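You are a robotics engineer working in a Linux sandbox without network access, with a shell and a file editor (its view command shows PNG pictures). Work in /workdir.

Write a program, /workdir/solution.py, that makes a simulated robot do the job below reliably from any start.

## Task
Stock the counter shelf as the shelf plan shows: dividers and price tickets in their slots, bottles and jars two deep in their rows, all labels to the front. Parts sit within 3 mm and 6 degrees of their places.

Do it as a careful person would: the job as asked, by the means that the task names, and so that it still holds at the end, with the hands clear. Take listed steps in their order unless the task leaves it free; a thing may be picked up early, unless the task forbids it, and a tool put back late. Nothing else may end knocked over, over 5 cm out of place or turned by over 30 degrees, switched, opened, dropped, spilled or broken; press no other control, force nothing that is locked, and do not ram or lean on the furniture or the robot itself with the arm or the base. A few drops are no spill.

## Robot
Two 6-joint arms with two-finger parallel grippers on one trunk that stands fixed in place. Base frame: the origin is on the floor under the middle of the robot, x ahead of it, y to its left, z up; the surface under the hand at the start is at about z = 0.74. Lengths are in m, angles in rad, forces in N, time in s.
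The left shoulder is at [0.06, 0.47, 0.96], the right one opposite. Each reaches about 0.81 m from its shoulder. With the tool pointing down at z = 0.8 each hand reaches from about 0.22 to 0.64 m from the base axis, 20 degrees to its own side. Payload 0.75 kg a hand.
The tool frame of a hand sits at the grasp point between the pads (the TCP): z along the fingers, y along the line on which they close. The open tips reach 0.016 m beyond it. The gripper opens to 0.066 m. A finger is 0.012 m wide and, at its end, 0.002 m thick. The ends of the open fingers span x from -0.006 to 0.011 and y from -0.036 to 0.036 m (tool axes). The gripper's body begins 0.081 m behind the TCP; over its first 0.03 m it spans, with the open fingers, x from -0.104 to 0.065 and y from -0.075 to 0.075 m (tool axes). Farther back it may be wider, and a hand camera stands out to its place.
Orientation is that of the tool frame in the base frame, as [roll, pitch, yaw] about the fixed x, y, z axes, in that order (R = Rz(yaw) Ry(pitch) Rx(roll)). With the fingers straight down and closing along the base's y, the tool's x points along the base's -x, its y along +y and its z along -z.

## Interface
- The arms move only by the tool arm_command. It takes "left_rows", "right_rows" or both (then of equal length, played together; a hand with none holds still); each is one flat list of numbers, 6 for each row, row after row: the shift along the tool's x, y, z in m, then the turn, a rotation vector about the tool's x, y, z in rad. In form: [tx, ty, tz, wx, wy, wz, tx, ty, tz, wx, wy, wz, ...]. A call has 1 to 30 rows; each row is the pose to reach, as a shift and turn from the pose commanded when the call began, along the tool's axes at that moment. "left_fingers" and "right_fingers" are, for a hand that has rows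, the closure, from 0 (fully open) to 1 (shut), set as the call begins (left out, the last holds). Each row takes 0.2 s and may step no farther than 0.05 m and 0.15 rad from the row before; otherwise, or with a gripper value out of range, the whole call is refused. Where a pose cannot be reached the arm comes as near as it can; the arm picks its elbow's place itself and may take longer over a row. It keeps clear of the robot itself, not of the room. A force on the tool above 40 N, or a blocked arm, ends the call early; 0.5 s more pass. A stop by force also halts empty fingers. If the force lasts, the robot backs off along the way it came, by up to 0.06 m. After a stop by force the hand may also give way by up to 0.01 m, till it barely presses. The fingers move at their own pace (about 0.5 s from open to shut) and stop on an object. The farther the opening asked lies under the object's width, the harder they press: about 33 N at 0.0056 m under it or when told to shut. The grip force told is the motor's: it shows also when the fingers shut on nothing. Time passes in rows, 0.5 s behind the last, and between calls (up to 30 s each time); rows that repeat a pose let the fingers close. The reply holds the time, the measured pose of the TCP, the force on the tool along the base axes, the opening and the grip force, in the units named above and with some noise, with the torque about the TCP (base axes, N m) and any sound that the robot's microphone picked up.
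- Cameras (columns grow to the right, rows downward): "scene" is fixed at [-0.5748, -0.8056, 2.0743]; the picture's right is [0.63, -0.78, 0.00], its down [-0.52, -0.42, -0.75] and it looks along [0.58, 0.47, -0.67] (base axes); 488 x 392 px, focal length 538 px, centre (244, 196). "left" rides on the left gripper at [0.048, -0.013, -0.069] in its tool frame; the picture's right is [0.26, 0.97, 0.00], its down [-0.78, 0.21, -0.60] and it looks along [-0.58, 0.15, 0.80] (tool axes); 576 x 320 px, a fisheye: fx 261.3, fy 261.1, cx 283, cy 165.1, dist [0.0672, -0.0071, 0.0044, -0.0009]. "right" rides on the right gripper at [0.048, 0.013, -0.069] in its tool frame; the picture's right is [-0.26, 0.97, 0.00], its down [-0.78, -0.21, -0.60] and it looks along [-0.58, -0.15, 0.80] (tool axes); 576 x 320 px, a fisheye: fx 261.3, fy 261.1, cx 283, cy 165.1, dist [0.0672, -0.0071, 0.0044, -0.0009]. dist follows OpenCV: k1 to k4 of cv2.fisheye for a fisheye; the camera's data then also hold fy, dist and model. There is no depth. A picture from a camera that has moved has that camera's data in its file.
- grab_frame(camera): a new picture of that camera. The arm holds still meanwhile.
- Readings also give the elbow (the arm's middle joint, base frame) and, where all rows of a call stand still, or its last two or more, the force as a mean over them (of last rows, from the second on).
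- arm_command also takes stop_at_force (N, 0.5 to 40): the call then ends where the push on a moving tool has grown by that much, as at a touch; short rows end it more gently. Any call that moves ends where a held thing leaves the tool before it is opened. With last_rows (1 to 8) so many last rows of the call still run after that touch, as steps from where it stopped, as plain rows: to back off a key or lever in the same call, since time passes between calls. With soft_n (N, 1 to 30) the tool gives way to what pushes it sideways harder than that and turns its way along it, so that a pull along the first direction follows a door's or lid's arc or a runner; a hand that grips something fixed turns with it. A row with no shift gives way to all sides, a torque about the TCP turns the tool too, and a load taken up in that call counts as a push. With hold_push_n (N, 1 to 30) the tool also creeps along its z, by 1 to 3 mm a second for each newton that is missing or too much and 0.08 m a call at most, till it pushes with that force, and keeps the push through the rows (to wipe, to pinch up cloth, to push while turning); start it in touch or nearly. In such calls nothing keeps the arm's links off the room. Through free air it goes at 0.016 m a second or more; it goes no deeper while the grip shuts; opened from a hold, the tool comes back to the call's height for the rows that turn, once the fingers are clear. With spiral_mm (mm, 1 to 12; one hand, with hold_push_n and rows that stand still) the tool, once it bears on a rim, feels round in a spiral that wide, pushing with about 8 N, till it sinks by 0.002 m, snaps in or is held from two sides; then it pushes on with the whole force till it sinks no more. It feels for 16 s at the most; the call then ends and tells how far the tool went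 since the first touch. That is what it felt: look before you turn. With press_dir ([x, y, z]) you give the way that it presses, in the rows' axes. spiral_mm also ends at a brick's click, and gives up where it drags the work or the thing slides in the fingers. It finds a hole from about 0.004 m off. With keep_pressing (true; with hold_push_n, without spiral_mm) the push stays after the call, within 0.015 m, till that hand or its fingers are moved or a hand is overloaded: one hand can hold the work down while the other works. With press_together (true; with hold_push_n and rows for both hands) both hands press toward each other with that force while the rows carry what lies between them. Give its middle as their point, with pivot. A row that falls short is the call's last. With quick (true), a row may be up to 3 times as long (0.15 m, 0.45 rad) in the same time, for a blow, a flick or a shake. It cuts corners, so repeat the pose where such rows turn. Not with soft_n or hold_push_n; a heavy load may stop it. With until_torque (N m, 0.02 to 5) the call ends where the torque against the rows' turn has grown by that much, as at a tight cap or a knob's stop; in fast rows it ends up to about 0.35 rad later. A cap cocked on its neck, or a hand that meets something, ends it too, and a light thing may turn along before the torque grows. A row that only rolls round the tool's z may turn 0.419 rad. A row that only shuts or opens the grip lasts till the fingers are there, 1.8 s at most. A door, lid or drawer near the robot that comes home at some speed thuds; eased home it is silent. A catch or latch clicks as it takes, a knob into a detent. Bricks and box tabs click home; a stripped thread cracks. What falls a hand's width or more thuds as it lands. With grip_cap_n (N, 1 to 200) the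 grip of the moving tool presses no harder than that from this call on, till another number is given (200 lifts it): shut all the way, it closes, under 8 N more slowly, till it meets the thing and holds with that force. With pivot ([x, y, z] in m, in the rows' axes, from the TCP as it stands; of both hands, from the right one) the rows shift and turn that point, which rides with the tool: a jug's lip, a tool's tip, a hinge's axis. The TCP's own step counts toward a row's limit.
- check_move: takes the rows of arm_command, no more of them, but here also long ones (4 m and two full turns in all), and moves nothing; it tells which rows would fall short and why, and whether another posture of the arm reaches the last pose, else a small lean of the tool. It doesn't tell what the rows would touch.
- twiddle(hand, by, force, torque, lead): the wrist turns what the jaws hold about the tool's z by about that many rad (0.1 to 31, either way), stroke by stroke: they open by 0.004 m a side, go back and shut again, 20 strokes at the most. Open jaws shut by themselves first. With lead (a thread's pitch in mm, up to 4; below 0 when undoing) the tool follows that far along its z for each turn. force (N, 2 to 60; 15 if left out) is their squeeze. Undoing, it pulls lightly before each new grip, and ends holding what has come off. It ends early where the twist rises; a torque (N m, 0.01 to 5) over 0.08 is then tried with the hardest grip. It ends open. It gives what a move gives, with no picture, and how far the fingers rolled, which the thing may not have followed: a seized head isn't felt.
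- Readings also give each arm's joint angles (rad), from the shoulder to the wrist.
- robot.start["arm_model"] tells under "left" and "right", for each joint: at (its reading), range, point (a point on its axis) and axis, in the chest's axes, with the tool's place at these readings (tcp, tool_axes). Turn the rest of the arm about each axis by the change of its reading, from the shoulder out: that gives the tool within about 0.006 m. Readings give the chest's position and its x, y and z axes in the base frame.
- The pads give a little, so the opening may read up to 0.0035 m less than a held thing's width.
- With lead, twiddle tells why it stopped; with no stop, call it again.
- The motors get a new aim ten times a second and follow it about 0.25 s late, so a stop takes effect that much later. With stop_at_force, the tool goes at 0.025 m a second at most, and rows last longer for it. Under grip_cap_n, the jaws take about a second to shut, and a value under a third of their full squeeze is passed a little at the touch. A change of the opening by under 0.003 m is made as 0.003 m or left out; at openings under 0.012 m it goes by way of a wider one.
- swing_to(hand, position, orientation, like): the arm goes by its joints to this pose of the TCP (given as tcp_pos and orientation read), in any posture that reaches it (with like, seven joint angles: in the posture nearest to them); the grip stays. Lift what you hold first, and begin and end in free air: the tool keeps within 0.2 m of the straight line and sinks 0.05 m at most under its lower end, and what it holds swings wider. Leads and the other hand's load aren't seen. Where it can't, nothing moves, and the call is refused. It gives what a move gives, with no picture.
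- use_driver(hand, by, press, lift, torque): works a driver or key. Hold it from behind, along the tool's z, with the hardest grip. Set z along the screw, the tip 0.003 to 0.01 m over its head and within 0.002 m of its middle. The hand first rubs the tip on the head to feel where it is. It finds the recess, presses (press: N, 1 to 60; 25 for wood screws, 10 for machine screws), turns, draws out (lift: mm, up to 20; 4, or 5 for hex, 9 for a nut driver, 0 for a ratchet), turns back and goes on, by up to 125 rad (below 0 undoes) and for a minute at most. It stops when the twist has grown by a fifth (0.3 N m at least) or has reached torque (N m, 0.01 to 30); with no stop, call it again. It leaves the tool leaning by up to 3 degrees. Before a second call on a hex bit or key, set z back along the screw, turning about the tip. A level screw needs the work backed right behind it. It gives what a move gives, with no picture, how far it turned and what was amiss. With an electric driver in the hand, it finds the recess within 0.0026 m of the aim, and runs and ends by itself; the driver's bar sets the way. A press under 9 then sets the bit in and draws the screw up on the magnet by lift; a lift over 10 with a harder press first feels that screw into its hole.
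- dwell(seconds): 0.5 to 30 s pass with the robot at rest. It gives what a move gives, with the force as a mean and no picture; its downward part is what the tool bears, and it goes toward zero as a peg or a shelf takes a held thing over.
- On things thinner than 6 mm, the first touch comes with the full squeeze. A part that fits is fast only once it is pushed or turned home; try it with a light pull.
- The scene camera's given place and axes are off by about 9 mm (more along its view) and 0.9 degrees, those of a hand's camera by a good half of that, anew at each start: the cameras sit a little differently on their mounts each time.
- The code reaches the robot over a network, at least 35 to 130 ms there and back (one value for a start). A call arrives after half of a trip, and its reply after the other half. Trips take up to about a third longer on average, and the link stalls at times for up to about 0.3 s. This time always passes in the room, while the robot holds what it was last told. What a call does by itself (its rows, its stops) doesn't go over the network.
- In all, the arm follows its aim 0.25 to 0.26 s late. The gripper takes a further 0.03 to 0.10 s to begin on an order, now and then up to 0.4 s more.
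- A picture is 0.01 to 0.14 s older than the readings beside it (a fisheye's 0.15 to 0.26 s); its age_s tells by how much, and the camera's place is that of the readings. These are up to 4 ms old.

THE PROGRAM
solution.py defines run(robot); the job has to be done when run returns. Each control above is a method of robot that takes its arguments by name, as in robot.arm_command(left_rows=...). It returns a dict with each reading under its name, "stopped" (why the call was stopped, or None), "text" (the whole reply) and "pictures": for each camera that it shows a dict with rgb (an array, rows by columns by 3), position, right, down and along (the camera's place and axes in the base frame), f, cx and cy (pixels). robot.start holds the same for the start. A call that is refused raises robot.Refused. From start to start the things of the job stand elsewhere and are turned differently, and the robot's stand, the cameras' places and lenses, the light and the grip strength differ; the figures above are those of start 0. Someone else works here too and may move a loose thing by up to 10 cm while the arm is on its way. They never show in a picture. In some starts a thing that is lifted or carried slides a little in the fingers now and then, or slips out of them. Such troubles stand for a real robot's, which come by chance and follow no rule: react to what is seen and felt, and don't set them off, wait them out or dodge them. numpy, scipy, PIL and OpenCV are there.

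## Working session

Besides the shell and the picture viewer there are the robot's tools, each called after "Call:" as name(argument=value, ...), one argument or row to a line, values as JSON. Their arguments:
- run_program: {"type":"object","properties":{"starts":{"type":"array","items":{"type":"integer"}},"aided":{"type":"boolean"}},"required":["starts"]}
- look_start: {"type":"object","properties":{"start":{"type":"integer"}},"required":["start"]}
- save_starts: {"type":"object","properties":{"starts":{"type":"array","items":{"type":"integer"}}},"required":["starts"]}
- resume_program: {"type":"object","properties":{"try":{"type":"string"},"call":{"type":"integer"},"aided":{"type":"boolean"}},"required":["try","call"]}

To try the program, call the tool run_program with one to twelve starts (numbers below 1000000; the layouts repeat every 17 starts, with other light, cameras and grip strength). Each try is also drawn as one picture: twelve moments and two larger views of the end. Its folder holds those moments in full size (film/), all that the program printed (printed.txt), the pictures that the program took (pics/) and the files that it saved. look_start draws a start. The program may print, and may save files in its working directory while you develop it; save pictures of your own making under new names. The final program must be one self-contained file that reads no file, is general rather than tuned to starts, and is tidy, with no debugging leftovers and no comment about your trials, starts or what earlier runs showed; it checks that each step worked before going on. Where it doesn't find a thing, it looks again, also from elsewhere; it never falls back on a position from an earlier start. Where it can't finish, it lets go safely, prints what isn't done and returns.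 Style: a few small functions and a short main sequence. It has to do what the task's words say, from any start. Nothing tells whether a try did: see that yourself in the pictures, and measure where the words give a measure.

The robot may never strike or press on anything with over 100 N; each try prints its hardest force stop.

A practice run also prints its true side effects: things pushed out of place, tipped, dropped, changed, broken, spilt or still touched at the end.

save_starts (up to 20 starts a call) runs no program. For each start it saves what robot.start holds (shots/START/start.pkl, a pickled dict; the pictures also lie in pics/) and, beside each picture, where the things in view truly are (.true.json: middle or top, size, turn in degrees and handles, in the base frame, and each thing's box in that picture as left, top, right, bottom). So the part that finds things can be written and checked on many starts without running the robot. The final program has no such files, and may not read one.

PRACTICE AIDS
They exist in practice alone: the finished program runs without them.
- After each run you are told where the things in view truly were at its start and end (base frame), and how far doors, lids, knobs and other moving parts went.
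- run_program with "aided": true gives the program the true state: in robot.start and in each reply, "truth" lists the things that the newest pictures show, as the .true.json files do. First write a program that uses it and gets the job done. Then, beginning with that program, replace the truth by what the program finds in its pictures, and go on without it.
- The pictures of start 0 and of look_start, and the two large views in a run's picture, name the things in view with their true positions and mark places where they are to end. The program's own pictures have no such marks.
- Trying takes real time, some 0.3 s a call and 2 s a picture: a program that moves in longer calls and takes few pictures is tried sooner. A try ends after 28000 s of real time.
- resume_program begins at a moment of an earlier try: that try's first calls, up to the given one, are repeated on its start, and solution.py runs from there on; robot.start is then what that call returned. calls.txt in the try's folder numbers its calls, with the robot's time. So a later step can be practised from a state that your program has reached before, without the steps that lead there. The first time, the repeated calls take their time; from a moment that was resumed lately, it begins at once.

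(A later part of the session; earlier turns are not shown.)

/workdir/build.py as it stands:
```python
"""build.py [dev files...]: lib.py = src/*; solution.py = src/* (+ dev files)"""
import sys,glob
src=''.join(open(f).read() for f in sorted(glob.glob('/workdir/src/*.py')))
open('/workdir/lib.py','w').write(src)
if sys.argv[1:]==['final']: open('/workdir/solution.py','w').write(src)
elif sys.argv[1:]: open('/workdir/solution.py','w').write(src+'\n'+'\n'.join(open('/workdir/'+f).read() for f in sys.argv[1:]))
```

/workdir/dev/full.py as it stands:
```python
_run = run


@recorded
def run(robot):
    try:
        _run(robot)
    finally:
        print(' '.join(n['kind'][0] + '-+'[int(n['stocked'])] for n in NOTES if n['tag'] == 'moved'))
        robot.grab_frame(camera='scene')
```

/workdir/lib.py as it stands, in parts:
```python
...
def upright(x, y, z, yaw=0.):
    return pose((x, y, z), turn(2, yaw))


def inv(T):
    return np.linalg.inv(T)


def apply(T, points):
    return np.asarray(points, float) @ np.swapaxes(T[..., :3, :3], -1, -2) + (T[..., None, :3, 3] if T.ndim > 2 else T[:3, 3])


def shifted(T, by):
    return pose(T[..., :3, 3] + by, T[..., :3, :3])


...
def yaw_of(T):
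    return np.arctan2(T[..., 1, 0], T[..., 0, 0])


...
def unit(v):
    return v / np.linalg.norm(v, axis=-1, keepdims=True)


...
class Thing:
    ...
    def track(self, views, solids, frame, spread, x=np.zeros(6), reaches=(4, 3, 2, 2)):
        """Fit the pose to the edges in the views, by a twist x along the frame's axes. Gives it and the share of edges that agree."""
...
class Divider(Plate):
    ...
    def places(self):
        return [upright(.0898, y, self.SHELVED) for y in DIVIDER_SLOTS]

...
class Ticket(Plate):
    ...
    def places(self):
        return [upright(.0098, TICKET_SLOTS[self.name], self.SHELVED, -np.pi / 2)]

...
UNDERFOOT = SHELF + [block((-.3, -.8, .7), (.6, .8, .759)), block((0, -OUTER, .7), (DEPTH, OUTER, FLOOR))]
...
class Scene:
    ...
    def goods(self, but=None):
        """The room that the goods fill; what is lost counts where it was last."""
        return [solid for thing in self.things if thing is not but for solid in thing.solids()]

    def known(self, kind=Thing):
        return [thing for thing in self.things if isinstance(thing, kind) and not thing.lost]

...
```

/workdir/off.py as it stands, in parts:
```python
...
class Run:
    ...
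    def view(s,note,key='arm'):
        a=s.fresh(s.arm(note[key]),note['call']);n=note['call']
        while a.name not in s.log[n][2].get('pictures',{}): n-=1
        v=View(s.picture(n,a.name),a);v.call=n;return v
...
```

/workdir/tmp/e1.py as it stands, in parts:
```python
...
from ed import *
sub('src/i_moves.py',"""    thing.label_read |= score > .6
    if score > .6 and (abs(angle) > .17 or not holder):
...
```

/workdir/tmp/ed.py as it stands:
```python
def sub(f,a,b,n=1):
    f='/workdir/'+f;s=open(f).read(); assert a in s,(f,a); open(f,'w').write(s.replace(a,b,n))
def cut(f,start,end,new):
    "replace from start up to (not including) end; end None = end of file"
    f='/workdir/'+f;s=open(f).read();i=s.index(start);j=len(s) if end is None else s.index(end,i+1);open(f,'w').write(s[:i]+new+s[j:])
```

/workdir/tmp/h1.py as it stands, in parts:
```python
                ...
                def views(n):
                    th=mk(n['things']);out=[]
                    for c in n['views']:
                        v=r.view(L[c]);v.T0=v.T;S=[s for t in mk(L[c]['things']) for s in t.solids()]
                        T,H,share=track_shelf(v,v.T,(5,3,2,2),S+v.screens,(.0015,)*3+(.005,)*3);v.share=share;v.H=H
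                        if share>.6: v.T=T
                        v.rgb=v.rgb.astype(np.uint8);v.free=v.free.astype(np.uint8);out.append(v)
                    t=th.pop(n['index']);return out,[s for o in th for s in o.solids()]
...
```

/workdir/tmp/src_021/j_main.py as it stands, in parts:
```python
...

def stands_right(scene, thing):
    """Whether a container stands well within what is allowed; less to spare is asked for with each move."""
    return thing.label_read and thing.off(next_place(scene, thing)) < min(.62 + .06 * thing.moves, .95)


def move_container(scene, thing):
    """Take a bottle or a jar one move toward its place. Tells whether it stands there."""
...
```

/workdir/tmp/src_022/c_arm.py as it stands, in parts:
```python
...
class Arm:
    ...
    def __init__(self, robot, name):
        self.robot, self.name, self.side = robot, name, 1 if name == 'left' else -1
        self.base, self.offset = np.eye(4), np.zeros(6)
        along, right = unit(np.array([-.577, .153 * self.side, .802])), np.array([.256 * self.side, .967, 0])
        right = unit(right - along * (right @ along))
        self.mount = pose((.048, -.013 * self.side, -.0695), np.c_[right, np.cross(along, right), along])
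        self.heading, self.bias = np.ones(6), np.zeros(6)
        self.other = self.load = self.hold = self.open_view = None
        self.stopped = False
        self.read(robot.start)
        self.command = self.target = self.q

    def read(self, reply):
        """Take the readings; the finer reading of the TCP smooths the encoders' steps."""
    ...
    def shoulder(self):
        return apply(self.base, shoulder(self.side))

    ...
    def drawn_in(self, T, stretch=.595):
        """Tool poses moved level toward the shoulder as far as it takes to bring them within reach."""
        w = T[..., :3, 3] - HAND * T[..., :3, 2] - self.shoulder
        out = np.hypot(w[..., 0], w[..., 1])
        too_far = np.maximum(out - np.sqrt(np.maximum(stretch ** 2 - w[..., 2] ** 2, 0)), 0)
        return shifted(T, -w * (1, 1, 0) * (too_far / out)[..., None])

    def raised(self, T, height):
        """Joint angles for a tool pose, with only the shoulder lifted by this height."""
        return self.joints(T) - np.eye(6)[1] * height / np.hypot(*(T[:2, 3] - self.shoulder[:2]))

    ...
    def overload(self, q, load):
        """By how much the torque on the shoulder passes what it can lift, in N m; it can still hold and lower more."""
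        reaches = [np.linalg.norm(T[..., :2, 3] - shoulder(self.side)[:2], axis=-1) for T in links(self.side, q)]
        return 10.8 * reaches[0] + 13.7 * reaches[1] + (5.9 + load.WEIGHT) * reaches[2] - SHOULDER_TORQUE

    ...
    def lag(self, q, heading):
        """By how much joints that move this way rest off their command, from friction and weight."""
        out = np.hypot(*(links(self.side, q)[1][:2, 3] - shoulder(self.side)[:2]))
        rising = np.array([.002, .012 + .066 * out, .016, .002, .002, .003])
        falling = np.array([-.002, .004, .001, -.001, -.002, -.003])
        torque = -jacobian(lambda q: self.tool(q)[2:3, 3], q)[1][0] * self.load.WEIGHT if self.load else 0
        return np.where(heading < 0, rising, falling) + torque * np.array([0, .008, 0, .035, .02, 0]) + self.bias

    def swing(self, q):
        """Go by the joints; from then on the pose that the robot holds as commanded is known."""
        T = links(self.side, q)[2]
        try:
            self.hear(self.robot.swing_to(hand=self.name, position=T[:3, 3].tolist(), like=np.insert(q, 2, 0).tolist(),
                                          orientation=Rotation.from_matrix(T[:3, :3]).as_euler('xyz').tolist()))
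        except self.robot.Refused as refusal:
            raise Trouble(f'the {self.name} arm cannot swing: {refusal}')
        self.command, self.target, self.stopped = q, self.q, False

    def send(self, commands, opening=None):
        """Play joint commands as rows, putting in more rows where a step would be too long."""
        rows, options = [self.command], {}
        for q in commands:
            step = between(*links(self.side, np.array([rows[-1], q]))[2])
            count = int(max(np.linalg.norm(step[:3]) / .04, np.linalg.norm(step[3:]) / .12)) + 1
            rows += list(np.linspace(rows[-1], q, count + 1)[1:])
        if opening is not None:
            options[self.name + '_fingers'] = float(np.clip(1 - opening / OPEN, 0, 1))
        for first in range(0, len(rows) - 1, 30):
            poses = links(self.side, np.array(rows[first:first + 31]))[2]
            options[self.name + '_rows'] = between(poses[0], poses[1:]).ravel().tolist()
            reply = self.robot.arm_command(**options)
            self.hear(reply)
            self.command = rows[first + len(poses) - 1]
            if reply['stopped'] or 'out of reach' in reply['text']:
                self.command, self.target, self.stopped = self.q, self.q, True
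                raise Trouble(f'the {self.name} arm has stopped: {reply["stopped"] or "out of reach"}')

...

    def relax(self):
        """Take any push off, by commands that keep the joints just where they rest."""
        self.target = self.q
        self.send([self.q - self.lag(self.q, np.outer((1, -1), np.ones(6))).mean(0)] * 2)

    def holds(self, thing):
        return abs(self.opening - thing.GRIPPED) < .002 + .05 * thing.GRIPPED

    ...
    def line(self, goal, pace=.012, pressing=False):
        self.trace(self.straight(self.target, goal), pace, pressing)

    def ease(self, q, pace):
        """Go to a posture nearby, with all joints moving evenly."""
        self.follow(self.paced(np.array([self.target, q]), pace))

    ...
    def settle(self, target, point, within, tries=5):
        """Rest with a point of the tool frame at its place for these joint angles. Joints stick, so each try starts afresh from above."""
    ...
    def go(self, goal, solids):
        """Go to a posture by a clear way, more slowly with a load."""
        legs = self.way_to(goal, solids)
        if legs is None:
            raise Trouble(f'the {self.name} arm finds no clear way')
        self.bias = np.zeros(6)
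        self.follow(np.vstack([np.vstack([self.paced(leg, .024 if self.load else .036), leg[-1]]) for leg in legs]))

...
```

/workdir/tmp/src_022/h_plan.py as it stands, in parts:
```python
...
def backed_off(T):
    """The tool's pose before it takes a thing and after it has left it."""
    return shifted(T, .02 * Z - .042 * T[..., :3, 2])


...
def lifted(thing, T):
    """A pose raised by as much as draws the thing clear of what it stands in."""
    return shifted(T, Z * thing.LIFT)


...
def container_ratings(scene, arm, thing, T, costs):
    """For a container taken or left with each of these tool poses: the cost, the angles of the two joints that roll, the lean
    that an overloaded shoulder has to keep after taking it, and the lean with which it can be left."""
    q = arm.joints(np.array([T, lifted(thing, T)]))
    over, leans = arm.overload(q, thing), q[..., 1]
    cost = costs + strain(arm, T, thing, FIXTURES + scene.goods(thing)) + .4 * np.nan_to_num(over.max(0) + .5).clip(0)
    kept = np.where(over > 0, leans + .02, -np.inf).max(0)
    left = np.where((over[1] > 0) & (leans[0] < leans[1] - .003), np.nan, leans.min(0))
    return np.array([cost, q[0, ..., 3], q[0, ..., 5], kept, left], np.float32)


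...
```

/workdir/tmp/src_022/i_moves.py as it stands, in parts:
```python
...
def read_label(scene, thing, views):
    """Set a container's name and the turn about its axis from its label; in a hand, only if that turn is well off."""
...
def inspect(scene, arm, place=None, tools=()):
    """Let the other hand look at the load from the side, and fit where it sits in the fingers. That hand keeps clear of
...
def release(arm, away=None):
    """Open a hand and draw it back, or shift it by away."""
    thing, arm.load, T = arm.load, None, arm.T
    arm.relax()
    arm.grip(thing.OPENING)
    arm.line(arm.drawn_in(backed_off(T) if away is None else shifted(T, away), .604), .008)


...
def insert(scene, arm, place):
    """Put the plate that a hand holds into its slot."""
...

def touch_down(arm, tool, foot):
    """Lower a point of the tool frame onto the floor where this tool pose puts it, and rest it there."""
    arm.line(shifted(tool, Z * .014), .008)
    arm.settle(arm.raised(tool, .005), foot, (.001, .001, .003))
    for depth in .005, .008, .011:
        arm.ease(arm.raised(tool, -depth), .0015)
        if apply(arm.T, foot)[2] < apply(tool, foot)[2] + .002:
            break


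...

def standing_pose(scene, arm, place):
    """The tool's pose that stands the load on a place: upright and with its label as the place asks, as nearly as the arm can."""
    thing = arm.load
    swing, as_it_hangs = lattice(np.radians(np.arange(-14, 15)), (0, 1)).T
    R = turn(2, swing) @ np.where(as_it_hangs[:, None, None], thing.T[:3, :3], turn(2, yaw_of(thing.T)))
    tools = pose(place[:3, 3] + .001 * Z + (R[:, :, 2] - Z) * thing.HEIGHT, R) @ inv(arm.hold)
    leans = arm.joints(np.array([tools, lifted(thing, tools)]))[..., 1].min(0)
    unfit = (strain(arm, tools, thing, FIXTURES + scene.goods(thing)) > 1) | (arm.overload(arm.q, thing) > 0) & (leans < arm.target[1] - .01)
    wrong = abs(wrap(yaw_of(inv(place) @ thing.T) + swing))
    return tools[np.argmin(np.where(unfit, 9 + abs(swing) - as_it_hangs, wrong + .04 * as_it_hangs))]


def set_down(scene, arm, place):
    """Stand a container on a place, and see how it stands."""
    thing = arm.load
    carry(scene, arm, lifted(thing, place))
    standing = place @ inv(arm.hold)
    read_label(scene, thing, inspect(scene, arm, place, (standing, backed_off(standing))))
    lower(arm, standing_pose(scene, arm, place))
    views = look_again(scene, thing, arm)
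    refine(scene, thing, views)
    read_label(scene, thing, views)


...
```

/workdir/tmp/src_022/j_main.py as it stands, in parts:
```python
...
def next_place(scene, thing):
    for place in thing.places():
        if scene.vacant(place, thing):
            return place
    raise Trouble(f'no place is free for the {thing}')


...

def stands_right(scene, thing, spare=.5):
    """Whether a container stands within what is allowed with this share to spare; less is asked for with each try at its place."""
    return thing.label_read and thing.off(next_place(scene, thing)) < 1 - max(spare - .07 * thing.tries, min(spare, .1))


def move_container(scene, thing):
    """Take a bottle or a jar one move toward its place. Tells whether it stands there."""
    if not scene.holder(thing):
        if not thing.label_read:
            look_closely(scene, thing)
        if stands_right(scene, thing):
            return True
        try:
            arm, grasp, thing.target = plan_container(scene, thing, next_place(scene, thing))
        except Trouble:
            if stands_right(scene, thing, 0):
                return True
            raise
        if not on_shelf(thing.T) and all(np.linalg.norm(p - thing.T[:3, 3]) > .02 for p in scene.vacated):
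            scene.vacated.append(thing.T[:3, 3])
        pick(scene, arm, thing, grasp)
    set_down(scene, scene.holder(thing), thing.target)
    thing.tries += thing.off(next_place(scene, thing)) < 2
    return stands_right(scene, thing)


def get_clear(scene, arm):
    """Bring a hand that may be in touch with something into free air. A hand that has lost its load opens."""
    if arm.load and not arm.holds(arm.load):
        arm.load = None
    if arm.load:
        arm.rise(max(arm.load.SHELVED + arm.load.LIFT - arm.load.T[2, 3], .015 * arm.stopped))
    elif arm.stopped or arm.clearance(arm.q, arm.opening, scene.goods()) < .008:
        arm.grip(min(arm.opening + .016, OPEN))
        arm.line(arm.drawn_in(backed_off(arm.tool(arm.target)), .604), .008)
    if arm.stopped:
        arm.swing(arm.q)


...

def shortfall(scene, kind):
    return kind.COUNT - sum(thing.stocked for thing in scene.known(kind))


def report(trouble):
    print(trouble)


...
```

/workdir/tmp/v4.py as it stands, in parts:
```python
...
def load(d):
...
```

```bash
cd /workdir; cat > tmp/e023.py <<'EOF'
import sys; sys.path.insert(0,'tmp')
from ed import *
f='src/c_arm.py'
sub(f,"        self.stopped = False\n        self.read(robot.start)","        self.stopped = self.adrift = False\n        self.read(robot.start)")
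sub(f,"self.command, self.target, self.stopped = q, self.q, False","self.command, self.target, self.stopped, self.adrift = q, self.q, False, False")
sub(f,'''"""Play joint commands as rows, putting in more rows where a step would be too long."""''',
'''"""Play joint commands as rows, putting in more rows where a step would be too long. A stop sets both arms adrift:
        what the robot then holds as commanded is known only roughly."""''')
sub(f,"                self.command, self.target, self.stopped = self.q, self.q, True\n",
"""                for arm in self, self.other:
                    arm.command, arm.target, arm.adrift = arm.q, arm.q, True
                self.stopped = True
""")
cut(f,"    def relax(self):","    def holds(self",'''    def steady(self):
        """Swing to the commands that keep the joints just where they rest."""
        self.swing(self.q - self.lag(self.q, np.outer((1, -1), np.ones(6))).mean(0))

''')
f='src/i_moves.py'
sub(f,"    arm.relax()\n","")
cut(f,"def touch_down(","def standing_pose(",'''def sight_foot(scene, arm, view):
    """Shift the hold by most of what a view from the side shows the load's foot to be off, across the line of sight."""
    thing, foot = arm.load, (0, 0, -arm.load.HEIGHT)
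    seen, _ = thing.track([view], UNDERFOOT + scene.goods(thing), thing.T, (.0015, .0015, .002, .008, .008, 1e-4))
    off, sight = apply(seen, foot) - apply(thing.T, foot), unit((thing.T - view.T)[:3, 3] * (1, 1, 0))
    thing.T = shifted(thing.T, .65 * (off - sight * (off @ sight)).clip(-.003, .003))
    arm.hold = inv(arm.T) @ thing.T


def touch_down(arm, tool, foot):
    """Bring a point of the tool frame to rest just over where this tool pose puts it, and go the last of the way with the shoulder."""
    place = apply(tool, foot)
    arm.line(shifted(tool, Z * .014), .008)
    arm.settle(arm.raised(tool, .0045), foot, (.0008, .0008, .003))
    for _ in range(3):
        height = apply(arm.T, foot)[2] - place[2]
        if height > .0006:
            arm.ease(arm.target + np.eye(6)[1] * min(height, .006) / np.hypot(*(place - arm.shoulder)[:2]), .002)


def lower(arm, tool):
    """Stand the load down with this tool pose, again if its foot comes down amiss, and let go. It is not pressed down,
    since the joints would give and shift it."""
    thing, foot = arm.load, apply(arm.hold, (0, 0, -arm.load.HEIGHT))
    place = apply(tool, foot)
    arm.line(arm.drawn_in(lifted(thing, tool), .604))
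    for _ in range(3):
        touch_down(arm, tool, foot)
        if np.linalg.norm((apply(arm.T, foot) - place)[:2]) < .0012 or arm.overload(arm.q, thing) > 1:
            break
    standing = upright(*apply(arm.T, foot)[:2], thing.target[2, 3], yaw_of(thing.T))
    release(arm)
    thing.T = standing


''')
sub(f,"np.arange(-14, 15)","np.arange(-25, 26)")
sub(f,"place[:3, 3] + .001 * Z + (R","place[:3, 3] + .0012 * Z + (R")
sub(f,"    read_label(scene, thing, inspect(scene, arm, place, (standing, backed_off(standing))))\n",
"""    views = inspect(scene, arm, place, (standing, backed_off(standing)))
    read_label(scene, thing, views)
    sight_foot(scene, arm, views[0])
""")
f='src/h_plan.py'
sub(f,"over, leans = arm.overload(q, thing), q[..., 1]","over, leans = arm.overload(q, thing) + .15, q[..., 1]")
sub(f,"over.max(0) + .5)","over.max(0) + .35)")
f='src/j_main.py'
cut(f,"def stands_right(","def move_container(",'''def stands_right(scene, thing):
    """Whether a container stands well within what is allowed; less is asked for with each try at its place."""
    return thing.label_read and thing.off(next_place(scene, thing)) < min(.6 + .07 * thing.tries, .9)


''')
sub(f,'''"""Take a bottle or a jar one move toward its place. Tells whether it stands there."""''',
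'''"""Take a bottle or a jar one move toward its place. Tells whether it stands there as well as the arms can stand it."""''')
sub(f,"if stands_right(scene, thing, 0):","if thing.label_read and thing.off(next_place(scene, thing)) < 2:")
sub(f,"    if arm.stopped:\n        arm.swing(arm.q)","    if arm.adrift:\n        arm.steady()")
cut(f,"def shortfall(","def report(",'''def shortfall(scene, kind):
    return kind.COUNT - sum(thing.stocked and min(map(thing.off, thing.places())) <= 1 for thing in scene.known(kind))


''')
EOF
python3 tmp/e023.py; python3 build.py; grep -n "relax" -r src dev tmp/fake*.py | head; cat tmp/fake2.py | head -120
```

```text
"whole flow on the kinematic fake, with perception stubbed"
from fake import *
def refine(scene,thing,views,frame=None): pass
lib.refine=refine;lib.read_label=lambda sc,t,v:setattr(t,'label_read',True)
def send2(self,commands,opening=None):
    send(self,commands,opening)
    if opening==0: self.opening=CUR[0].GRIPPED
    FLOOR=self.load and (lib.FLOOR if on_shelf(self.load.T) else .744)
    if self.load and isinstance(self.load,Container) and self.load.T[2,3]-self.load.HEIGHT<FLOOR-1e-4:
        self.q=self.q-np.eye(6)[1]*(FLOOR-self.load.T[2,3]+self.load.HEIGHT)/np.hypot(*(self.T[:2,3]-self.shoulder[:2]));self.load.T=self.T@self.hold
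Arm.send=send2;CUR=[0];otake=lib.take
def take(scene,arm,thing,grasp): CUR[0]=thing;print(arm.name[0]+('%d'%round(np.degrees(np.arccos(-(thing.T@grasp)[2,2]))/10)+'uo'[int((thing.T@grasp)[2,0]>0)] if isinstance(thing,Container) else ''),end='');otake(scene,arm,thing,grasp)
lib.take=take
orel=lib.release
def rel(arm,away=None):
    t=arm.load;orel(arm,away)
    if isinstance(t,Container) and os.environ.get('V'): print('>%d,%d,%d '%(*np.round(t.T[:2,3]*100),np.degrees(yaw_of(t.T))),end='')
lib.release=rel
oslide=lib.slide_in
def slide_in(arm,slot):
    oslide(arm,slot);arm.line(slot@inv(arm.hold));return True
lib.slide_in=slide_in
def report(t): raise t
lib.report=report
Scene.missing=lambda s,k:0
Scene.anchored=lambda s,v:v;Thing.visible_edges=lambda *a:[]
ofollow=Arm.follow;TILT=[0]
def follow(s,path,*a):
    if isinstance(s.load,Container):
        TILT[0]=max(TILT[0],np.degrees(np.arccos((s.tool(np.array(path))@s.hold)[:,2,2].clip(-1,1))).max())
        P=np.vstack([s.target,path]);o=s.overload(P,s.load);keep=-9;worst=0
        for q,x in zip(P[:,1],o):
            worst=max(worst,keep-q);keep=max(keep,q) if x>.1 else -9
        why=sys._getframe(1);names=[]
        while why: names.append(why.f_code.co_name);why=why.f_back
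        if worst>.012 and 'settle' not in names: print('[STALL %.3f over %.1f %s]'%(worst,o.max(),names[1:3]),end='')
        if names[1]=='rise' and o.max()>0: print('(%.1f)'%o.max(),end='')
        if names[1]=='touch_down' and names[0]=='ease' and o.max()>0: print('<%.1f>'%o.max(),end='')
    ofollow(s,path,*a)
Arm.follow=follow
for L in ([int(a) for a in sys.argv[1:]] or SH):
    sc,th=make(L);sc.things=th;t=time.time();print('L',L,end=': ')
    try:
        if os.environ.get('C'):
            for x in th:
                if isinstance(x,Plate): x.T=next_place(sc,x);x.stocked=True
        for kind in Divider,Ticket,Bottle,Jar: stock(sc,kind);print(end=' ')
        review(sc);[sc.park(a) for a in sc.arms]
    except Trouble as e:
        import traceback;print(e,[f.name for f in traceback.extract_tb(e.__traceback__)][2:],CUR[0],CUR[0].T[:3,3])
    print(sum(x.stocked for x in th),len(th),'rows',sc.arms[0].robot.n,'%.0fs'%(time.time()-t),'tilt %.0f'%TILT[0],flush=True);TILT[0]=0
```

```bash
cd /workdir; grep -n "steady\|adrift\|sight_foot\|relax" -r src | cut -c1-160; ls -t runs | head -3; ls -la lib.py solution.py
```

```text
src/c_arm.py:41:        self.stopped = self.adrift = False
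src/c_arm.py:149:        self.command, self.target, self.stopped, self.adrift = q, self.q, False, False
src/c_arm.py:152:        """Play joint commands as rows, putting in more rows where a step would be too long. A stop sets both arms adrift:
src/c_arm.py:169:                    arm.command, arm.target, arm.adrift = arm.q, arm.q, True
src/c_arm.py:176:    def steady(self):
src/i_moves.py:165:def sight_foot(scene, arm, view):
src/i_moves.py:219:    sight_foot(scene, arm, views[0])
src/j_main.py:74:    if arm.adrift:
src/j_main.py:75:        arm.steady()
022_start97
022_start96
022_start95
-rw-r--r-- 1 agent agent  98927 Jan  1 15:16 lib.py
-rw-r--r-- 1 agent agent 104283 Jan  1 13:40 solution.py
```

```bash
cd /workdir; cat tmp/fake.py | head -70
```

```text
"kinematic fake robot: no pictures"
import sys;sys.path.insert(0,'/workdir')
from off import *
import lib,time
SH={0:(433,-27),1:(425,27),2:(428,-123),3:(432,69),4:(478,-123),5:(433,80),7:(477,-76),9:(432,74),10:(531,19),11:(532,31),13:(431,-77),14:(432,-21),16:(438,-75)}
SH.update({6:(426,21),8:(473,-29),12:(485,-21),15:(430,74)});SH=dict(sorted(SH.items()))
_r=Run('011_start2');OV={h:_r.view(_r.tagged('look',h)[-1]) for h in('left','right')}
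class Fake:
    Refused=ValueError
    def __init__(s): s.start=pickle.load(open('/workdir/shots/0/start.pkl','rb'));s.n=0
def send(self,commands,opening=None):
    assert not np.isnan(commands).any()
    self.robot.n+=len(commands);self.command=commands[-1];self.q=self.target
    if opening is not None: self.opening=opening
    if self.load: self.load.T=self.T@self.hold
def swing(self,q): self.q=self.command=self.target=q;self.stopped=False
Arm.send=send;Arm.swing=swing;Arm.look=lambda s:s.T@s.mount
def make(layout):
    sc=Scene(Fake());B=upright(-SH[layout][0]/1e3,-SH[layout][1]/1e3,0)
    for a in sc.arms: a.base=B;a.open_view=OV[a.name];a.swing(a.home())
    th=[]
    for t in truth(layout):
        k=[c for c in(Divider,Ticket,Bottle,Jar) if c.__name__.lower() in t['name']][0]
        T=B@upright(*t['centre'][:2],k.STORED,np.radians(t['yaw']))
        th.append(k(T,None if k is Divider else t['name'].split()[0]))
    J=[t for t in th if isinstance(t,Jar)];g=lambda n:sorted([t for t in J if t.name==n],key=lambda t:t.T[0,3])
    if len(J)==4:
        step=g('cheese')[0].T[:3,3]-g('herb')[0].T[:3,3]
        th+=[Jar(shifted(g('cheese')[0].T,step)@upright(0,0,0,-.8),'tandoori'),Jar(shifted(g('herb')[1].T,step),'cheese')]
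    return sc,th
if __name__=='__main__':
  for L in SH:
    sc,th=make(L);t=time.time()
    for kind in Ticket,Divider,Bottle,Jar:
        middle=np.mean([x.T[:3,3] for x in th if isinstance(x,kind)],0);print(kind.__name__[0],(middle*1e3).round().astype(int)[:2],end=' ')
        for toward in kind.SEEN_FROM:
            arm=sc.nearest(middle+.1*np.array(toward));sc.park(arm.other)
            try:
                T=arm.look_at(middle+lattice(np.linspace(-1,1,5),np.linspace(-1,1,7),[0])*kind.SPREAD,toward,.28,sc.obstacles(arm)+unsurveyed());d=T[:3,3]-middle
                print('%d/%d'%(np.linalg.norm(d)*100,np.degrees(np.arccos(unit(d)@unit(np.array(toward))))),end=' ')
            except Trouble as e: print('X',end=' ')
    print(L,sc.arms[0].robot.n,'%.1fs'%(time.time()-t))
_go=Arm.go
def go(self,goal,solids):
    try: _go(self,goal,solids)
    except Trouble:
        load=self.load and type(self.load)(self.hold)
        print('\n   ',self.target.round(2),goal.round(2),(self.clearance(np.array([self.target,goal]),self.opening,solids,load)*1e3).round(1),end=' ');raise
Arm.go=go
```

```bash
cd /workdir/tmp; export OMP_NUM_THREADS=1 OPENBLAS_NUM_THREADS=1
sed -i 's/^lib.refine=refine;/lib.sight_foot=lambda *a:None;lib.refine=refine;/' fake2.py
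sed -i 's/self.q=self.command=self.target=q;self.stopped=False/self.q=self.command=self.target=q;self.stopped=self.adrift=False/' fake.py
(timeout 560 python3 fake2.py 0 1 2 3 4 5 6 7 8 > f1.txt 2>&1 &) ; timeout 560 python3 fake2.py 9 10 11 12 13 14 15 16 > f2.txt 2>&1; sleep 15; cat f1.txt f2.txt | cut -c1-330
```

```text
L 0: lllrlr rlrr l5u<0.1>l4ul8ol8ol3u r4u<0.5>r4ur4ur3ur4ur4u 18 18 rows 4035 45s tilt 1
L 1: llllr llrr l4ul4ul4ul4o r4o<1.4>r6ur4ur4ur4ur4u<0.1> 18 18 rows 3683 40s tilt 1
L 2: llrlrlr rrrr l8or6ul7o(1.8)<1.2>l8ol8o(0.9)<1.6>l7o(2.7)<2.1>l7o r4ur3ur3ur4or4ur4u 18 18 rows 4711 48s tilt 1
L 3: llllr lrll l4ul4ul4ul4u r5u<1.9>r6u<0.2>r4or4ur4ur5u<0.9> 18 18 rows 3521 39s tilt 1
L 4: llrlrlr rrrr l4ul9o<2.1>l8o<0.6>l8o<0.8>l5ol5o r4ur4ur4ur4ur4ur4u 18 18 rows 4121 41s tilt 1
L 5: llll llrl l4ul4ul4ul4u r5o<0.7>r5u<2.3>r4ur5or4u<1.4>r4u 18 18 rows 3496 36s tilt 1
L 6: lllrlr rlrr l4ul4ul4ul4u r4u<1.4>r5or4ur4ur4ur4u<0.0> 18 18 rows 3848 40s tilt 1
L 7: llrlrlr rrlr l6u<1.5>l5u(1.4)<1.4>l8o(1.2)<1.0>l8ol8o(2.3)<1.5>l4u r5o<0.3>r4ur4ur3ur4ur3o 18 18 rows 4339 49s tilt 0
L 9: llll lrll l4ul4ul4ul8o r5o<1.9>r6u<0.3>r5or4ur4or5u<1.0> 18 18 rows 3476 38s tilt 1
L 10: llrllrlr lrlrll l8o(1.3)<1.8>l7o(1.1)<0.8>l8ol7o(3.2)<2.6>l8o(1.1)<1.3>l8o(2.9)<1.6>l4ul5u r7u<2.4>r5o<1.6>r7ur5u<0.6>r4ur5u<1.8> 18 18 rows 5304 46s tilt 0
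L 11: lllrlr llrlr l6u<1.4>l8ol8u(1.6)<0.9>l5ul7o(2.0)<1.7>l5u(0.3)<0.2> r7u<2.6>r5o<1.8>r7ur5o<0.7>r4ur5u<2.0> 18 18 rows 4341 41s tilt 0
L 12: lllrlr rlrr l6u<0.9>l6ol8u(0.6)<0.3>l5ul8o<0.4>l4u r5u<1.3>r6ur4ur4ur4ur4u<0.4> 18 18 rows 4122 43s tilt 0
L 13: lllrlr rlrr l5u<1.2>l5ol8ol8ol4u r4ur4ur4ur3ur4ur4u 18 18 rows 3873 42s tilt 1
L 14: lllrlr rrlr l5ul4ul8o(0.6)<0.5>l4ul7o(0.6)<0.4>l4u r4ur4u<0.6>r3ur4or4ur4u 18 18 rows 4367 41s tilt 1
L 15: llllr lrll l4ul4ul4ul4u r5u<2.0>r6u<0.3>r4ur4ur4ur4u<1.2> 18 18 rows 3452 39s tilt 1
L 16: lllrlr rrlr l8o<0.3>l5ul5o r4ur4ur3ur4or5o 16 16 rows 3661 39s tilt 0
```

```bash
cd /workdir; cat tmp/f1.txt | tail -1 | cut -c1-200; python3 build.py dev/rec.py dev/common.py dev/full.py; python3 -c "import solution"; cp -r src tmp/src_023
```

```text
L 7: llrlrlr rrlr l6u<1.5>l5u(1.4)<1.4>l8o(1.2)<1.0>l8ol8o(2.3)<1.5>l4u r5o<0.3>r4ur4ur3ur4ur3o 18 18 rows 4339 49s tilt 0
```

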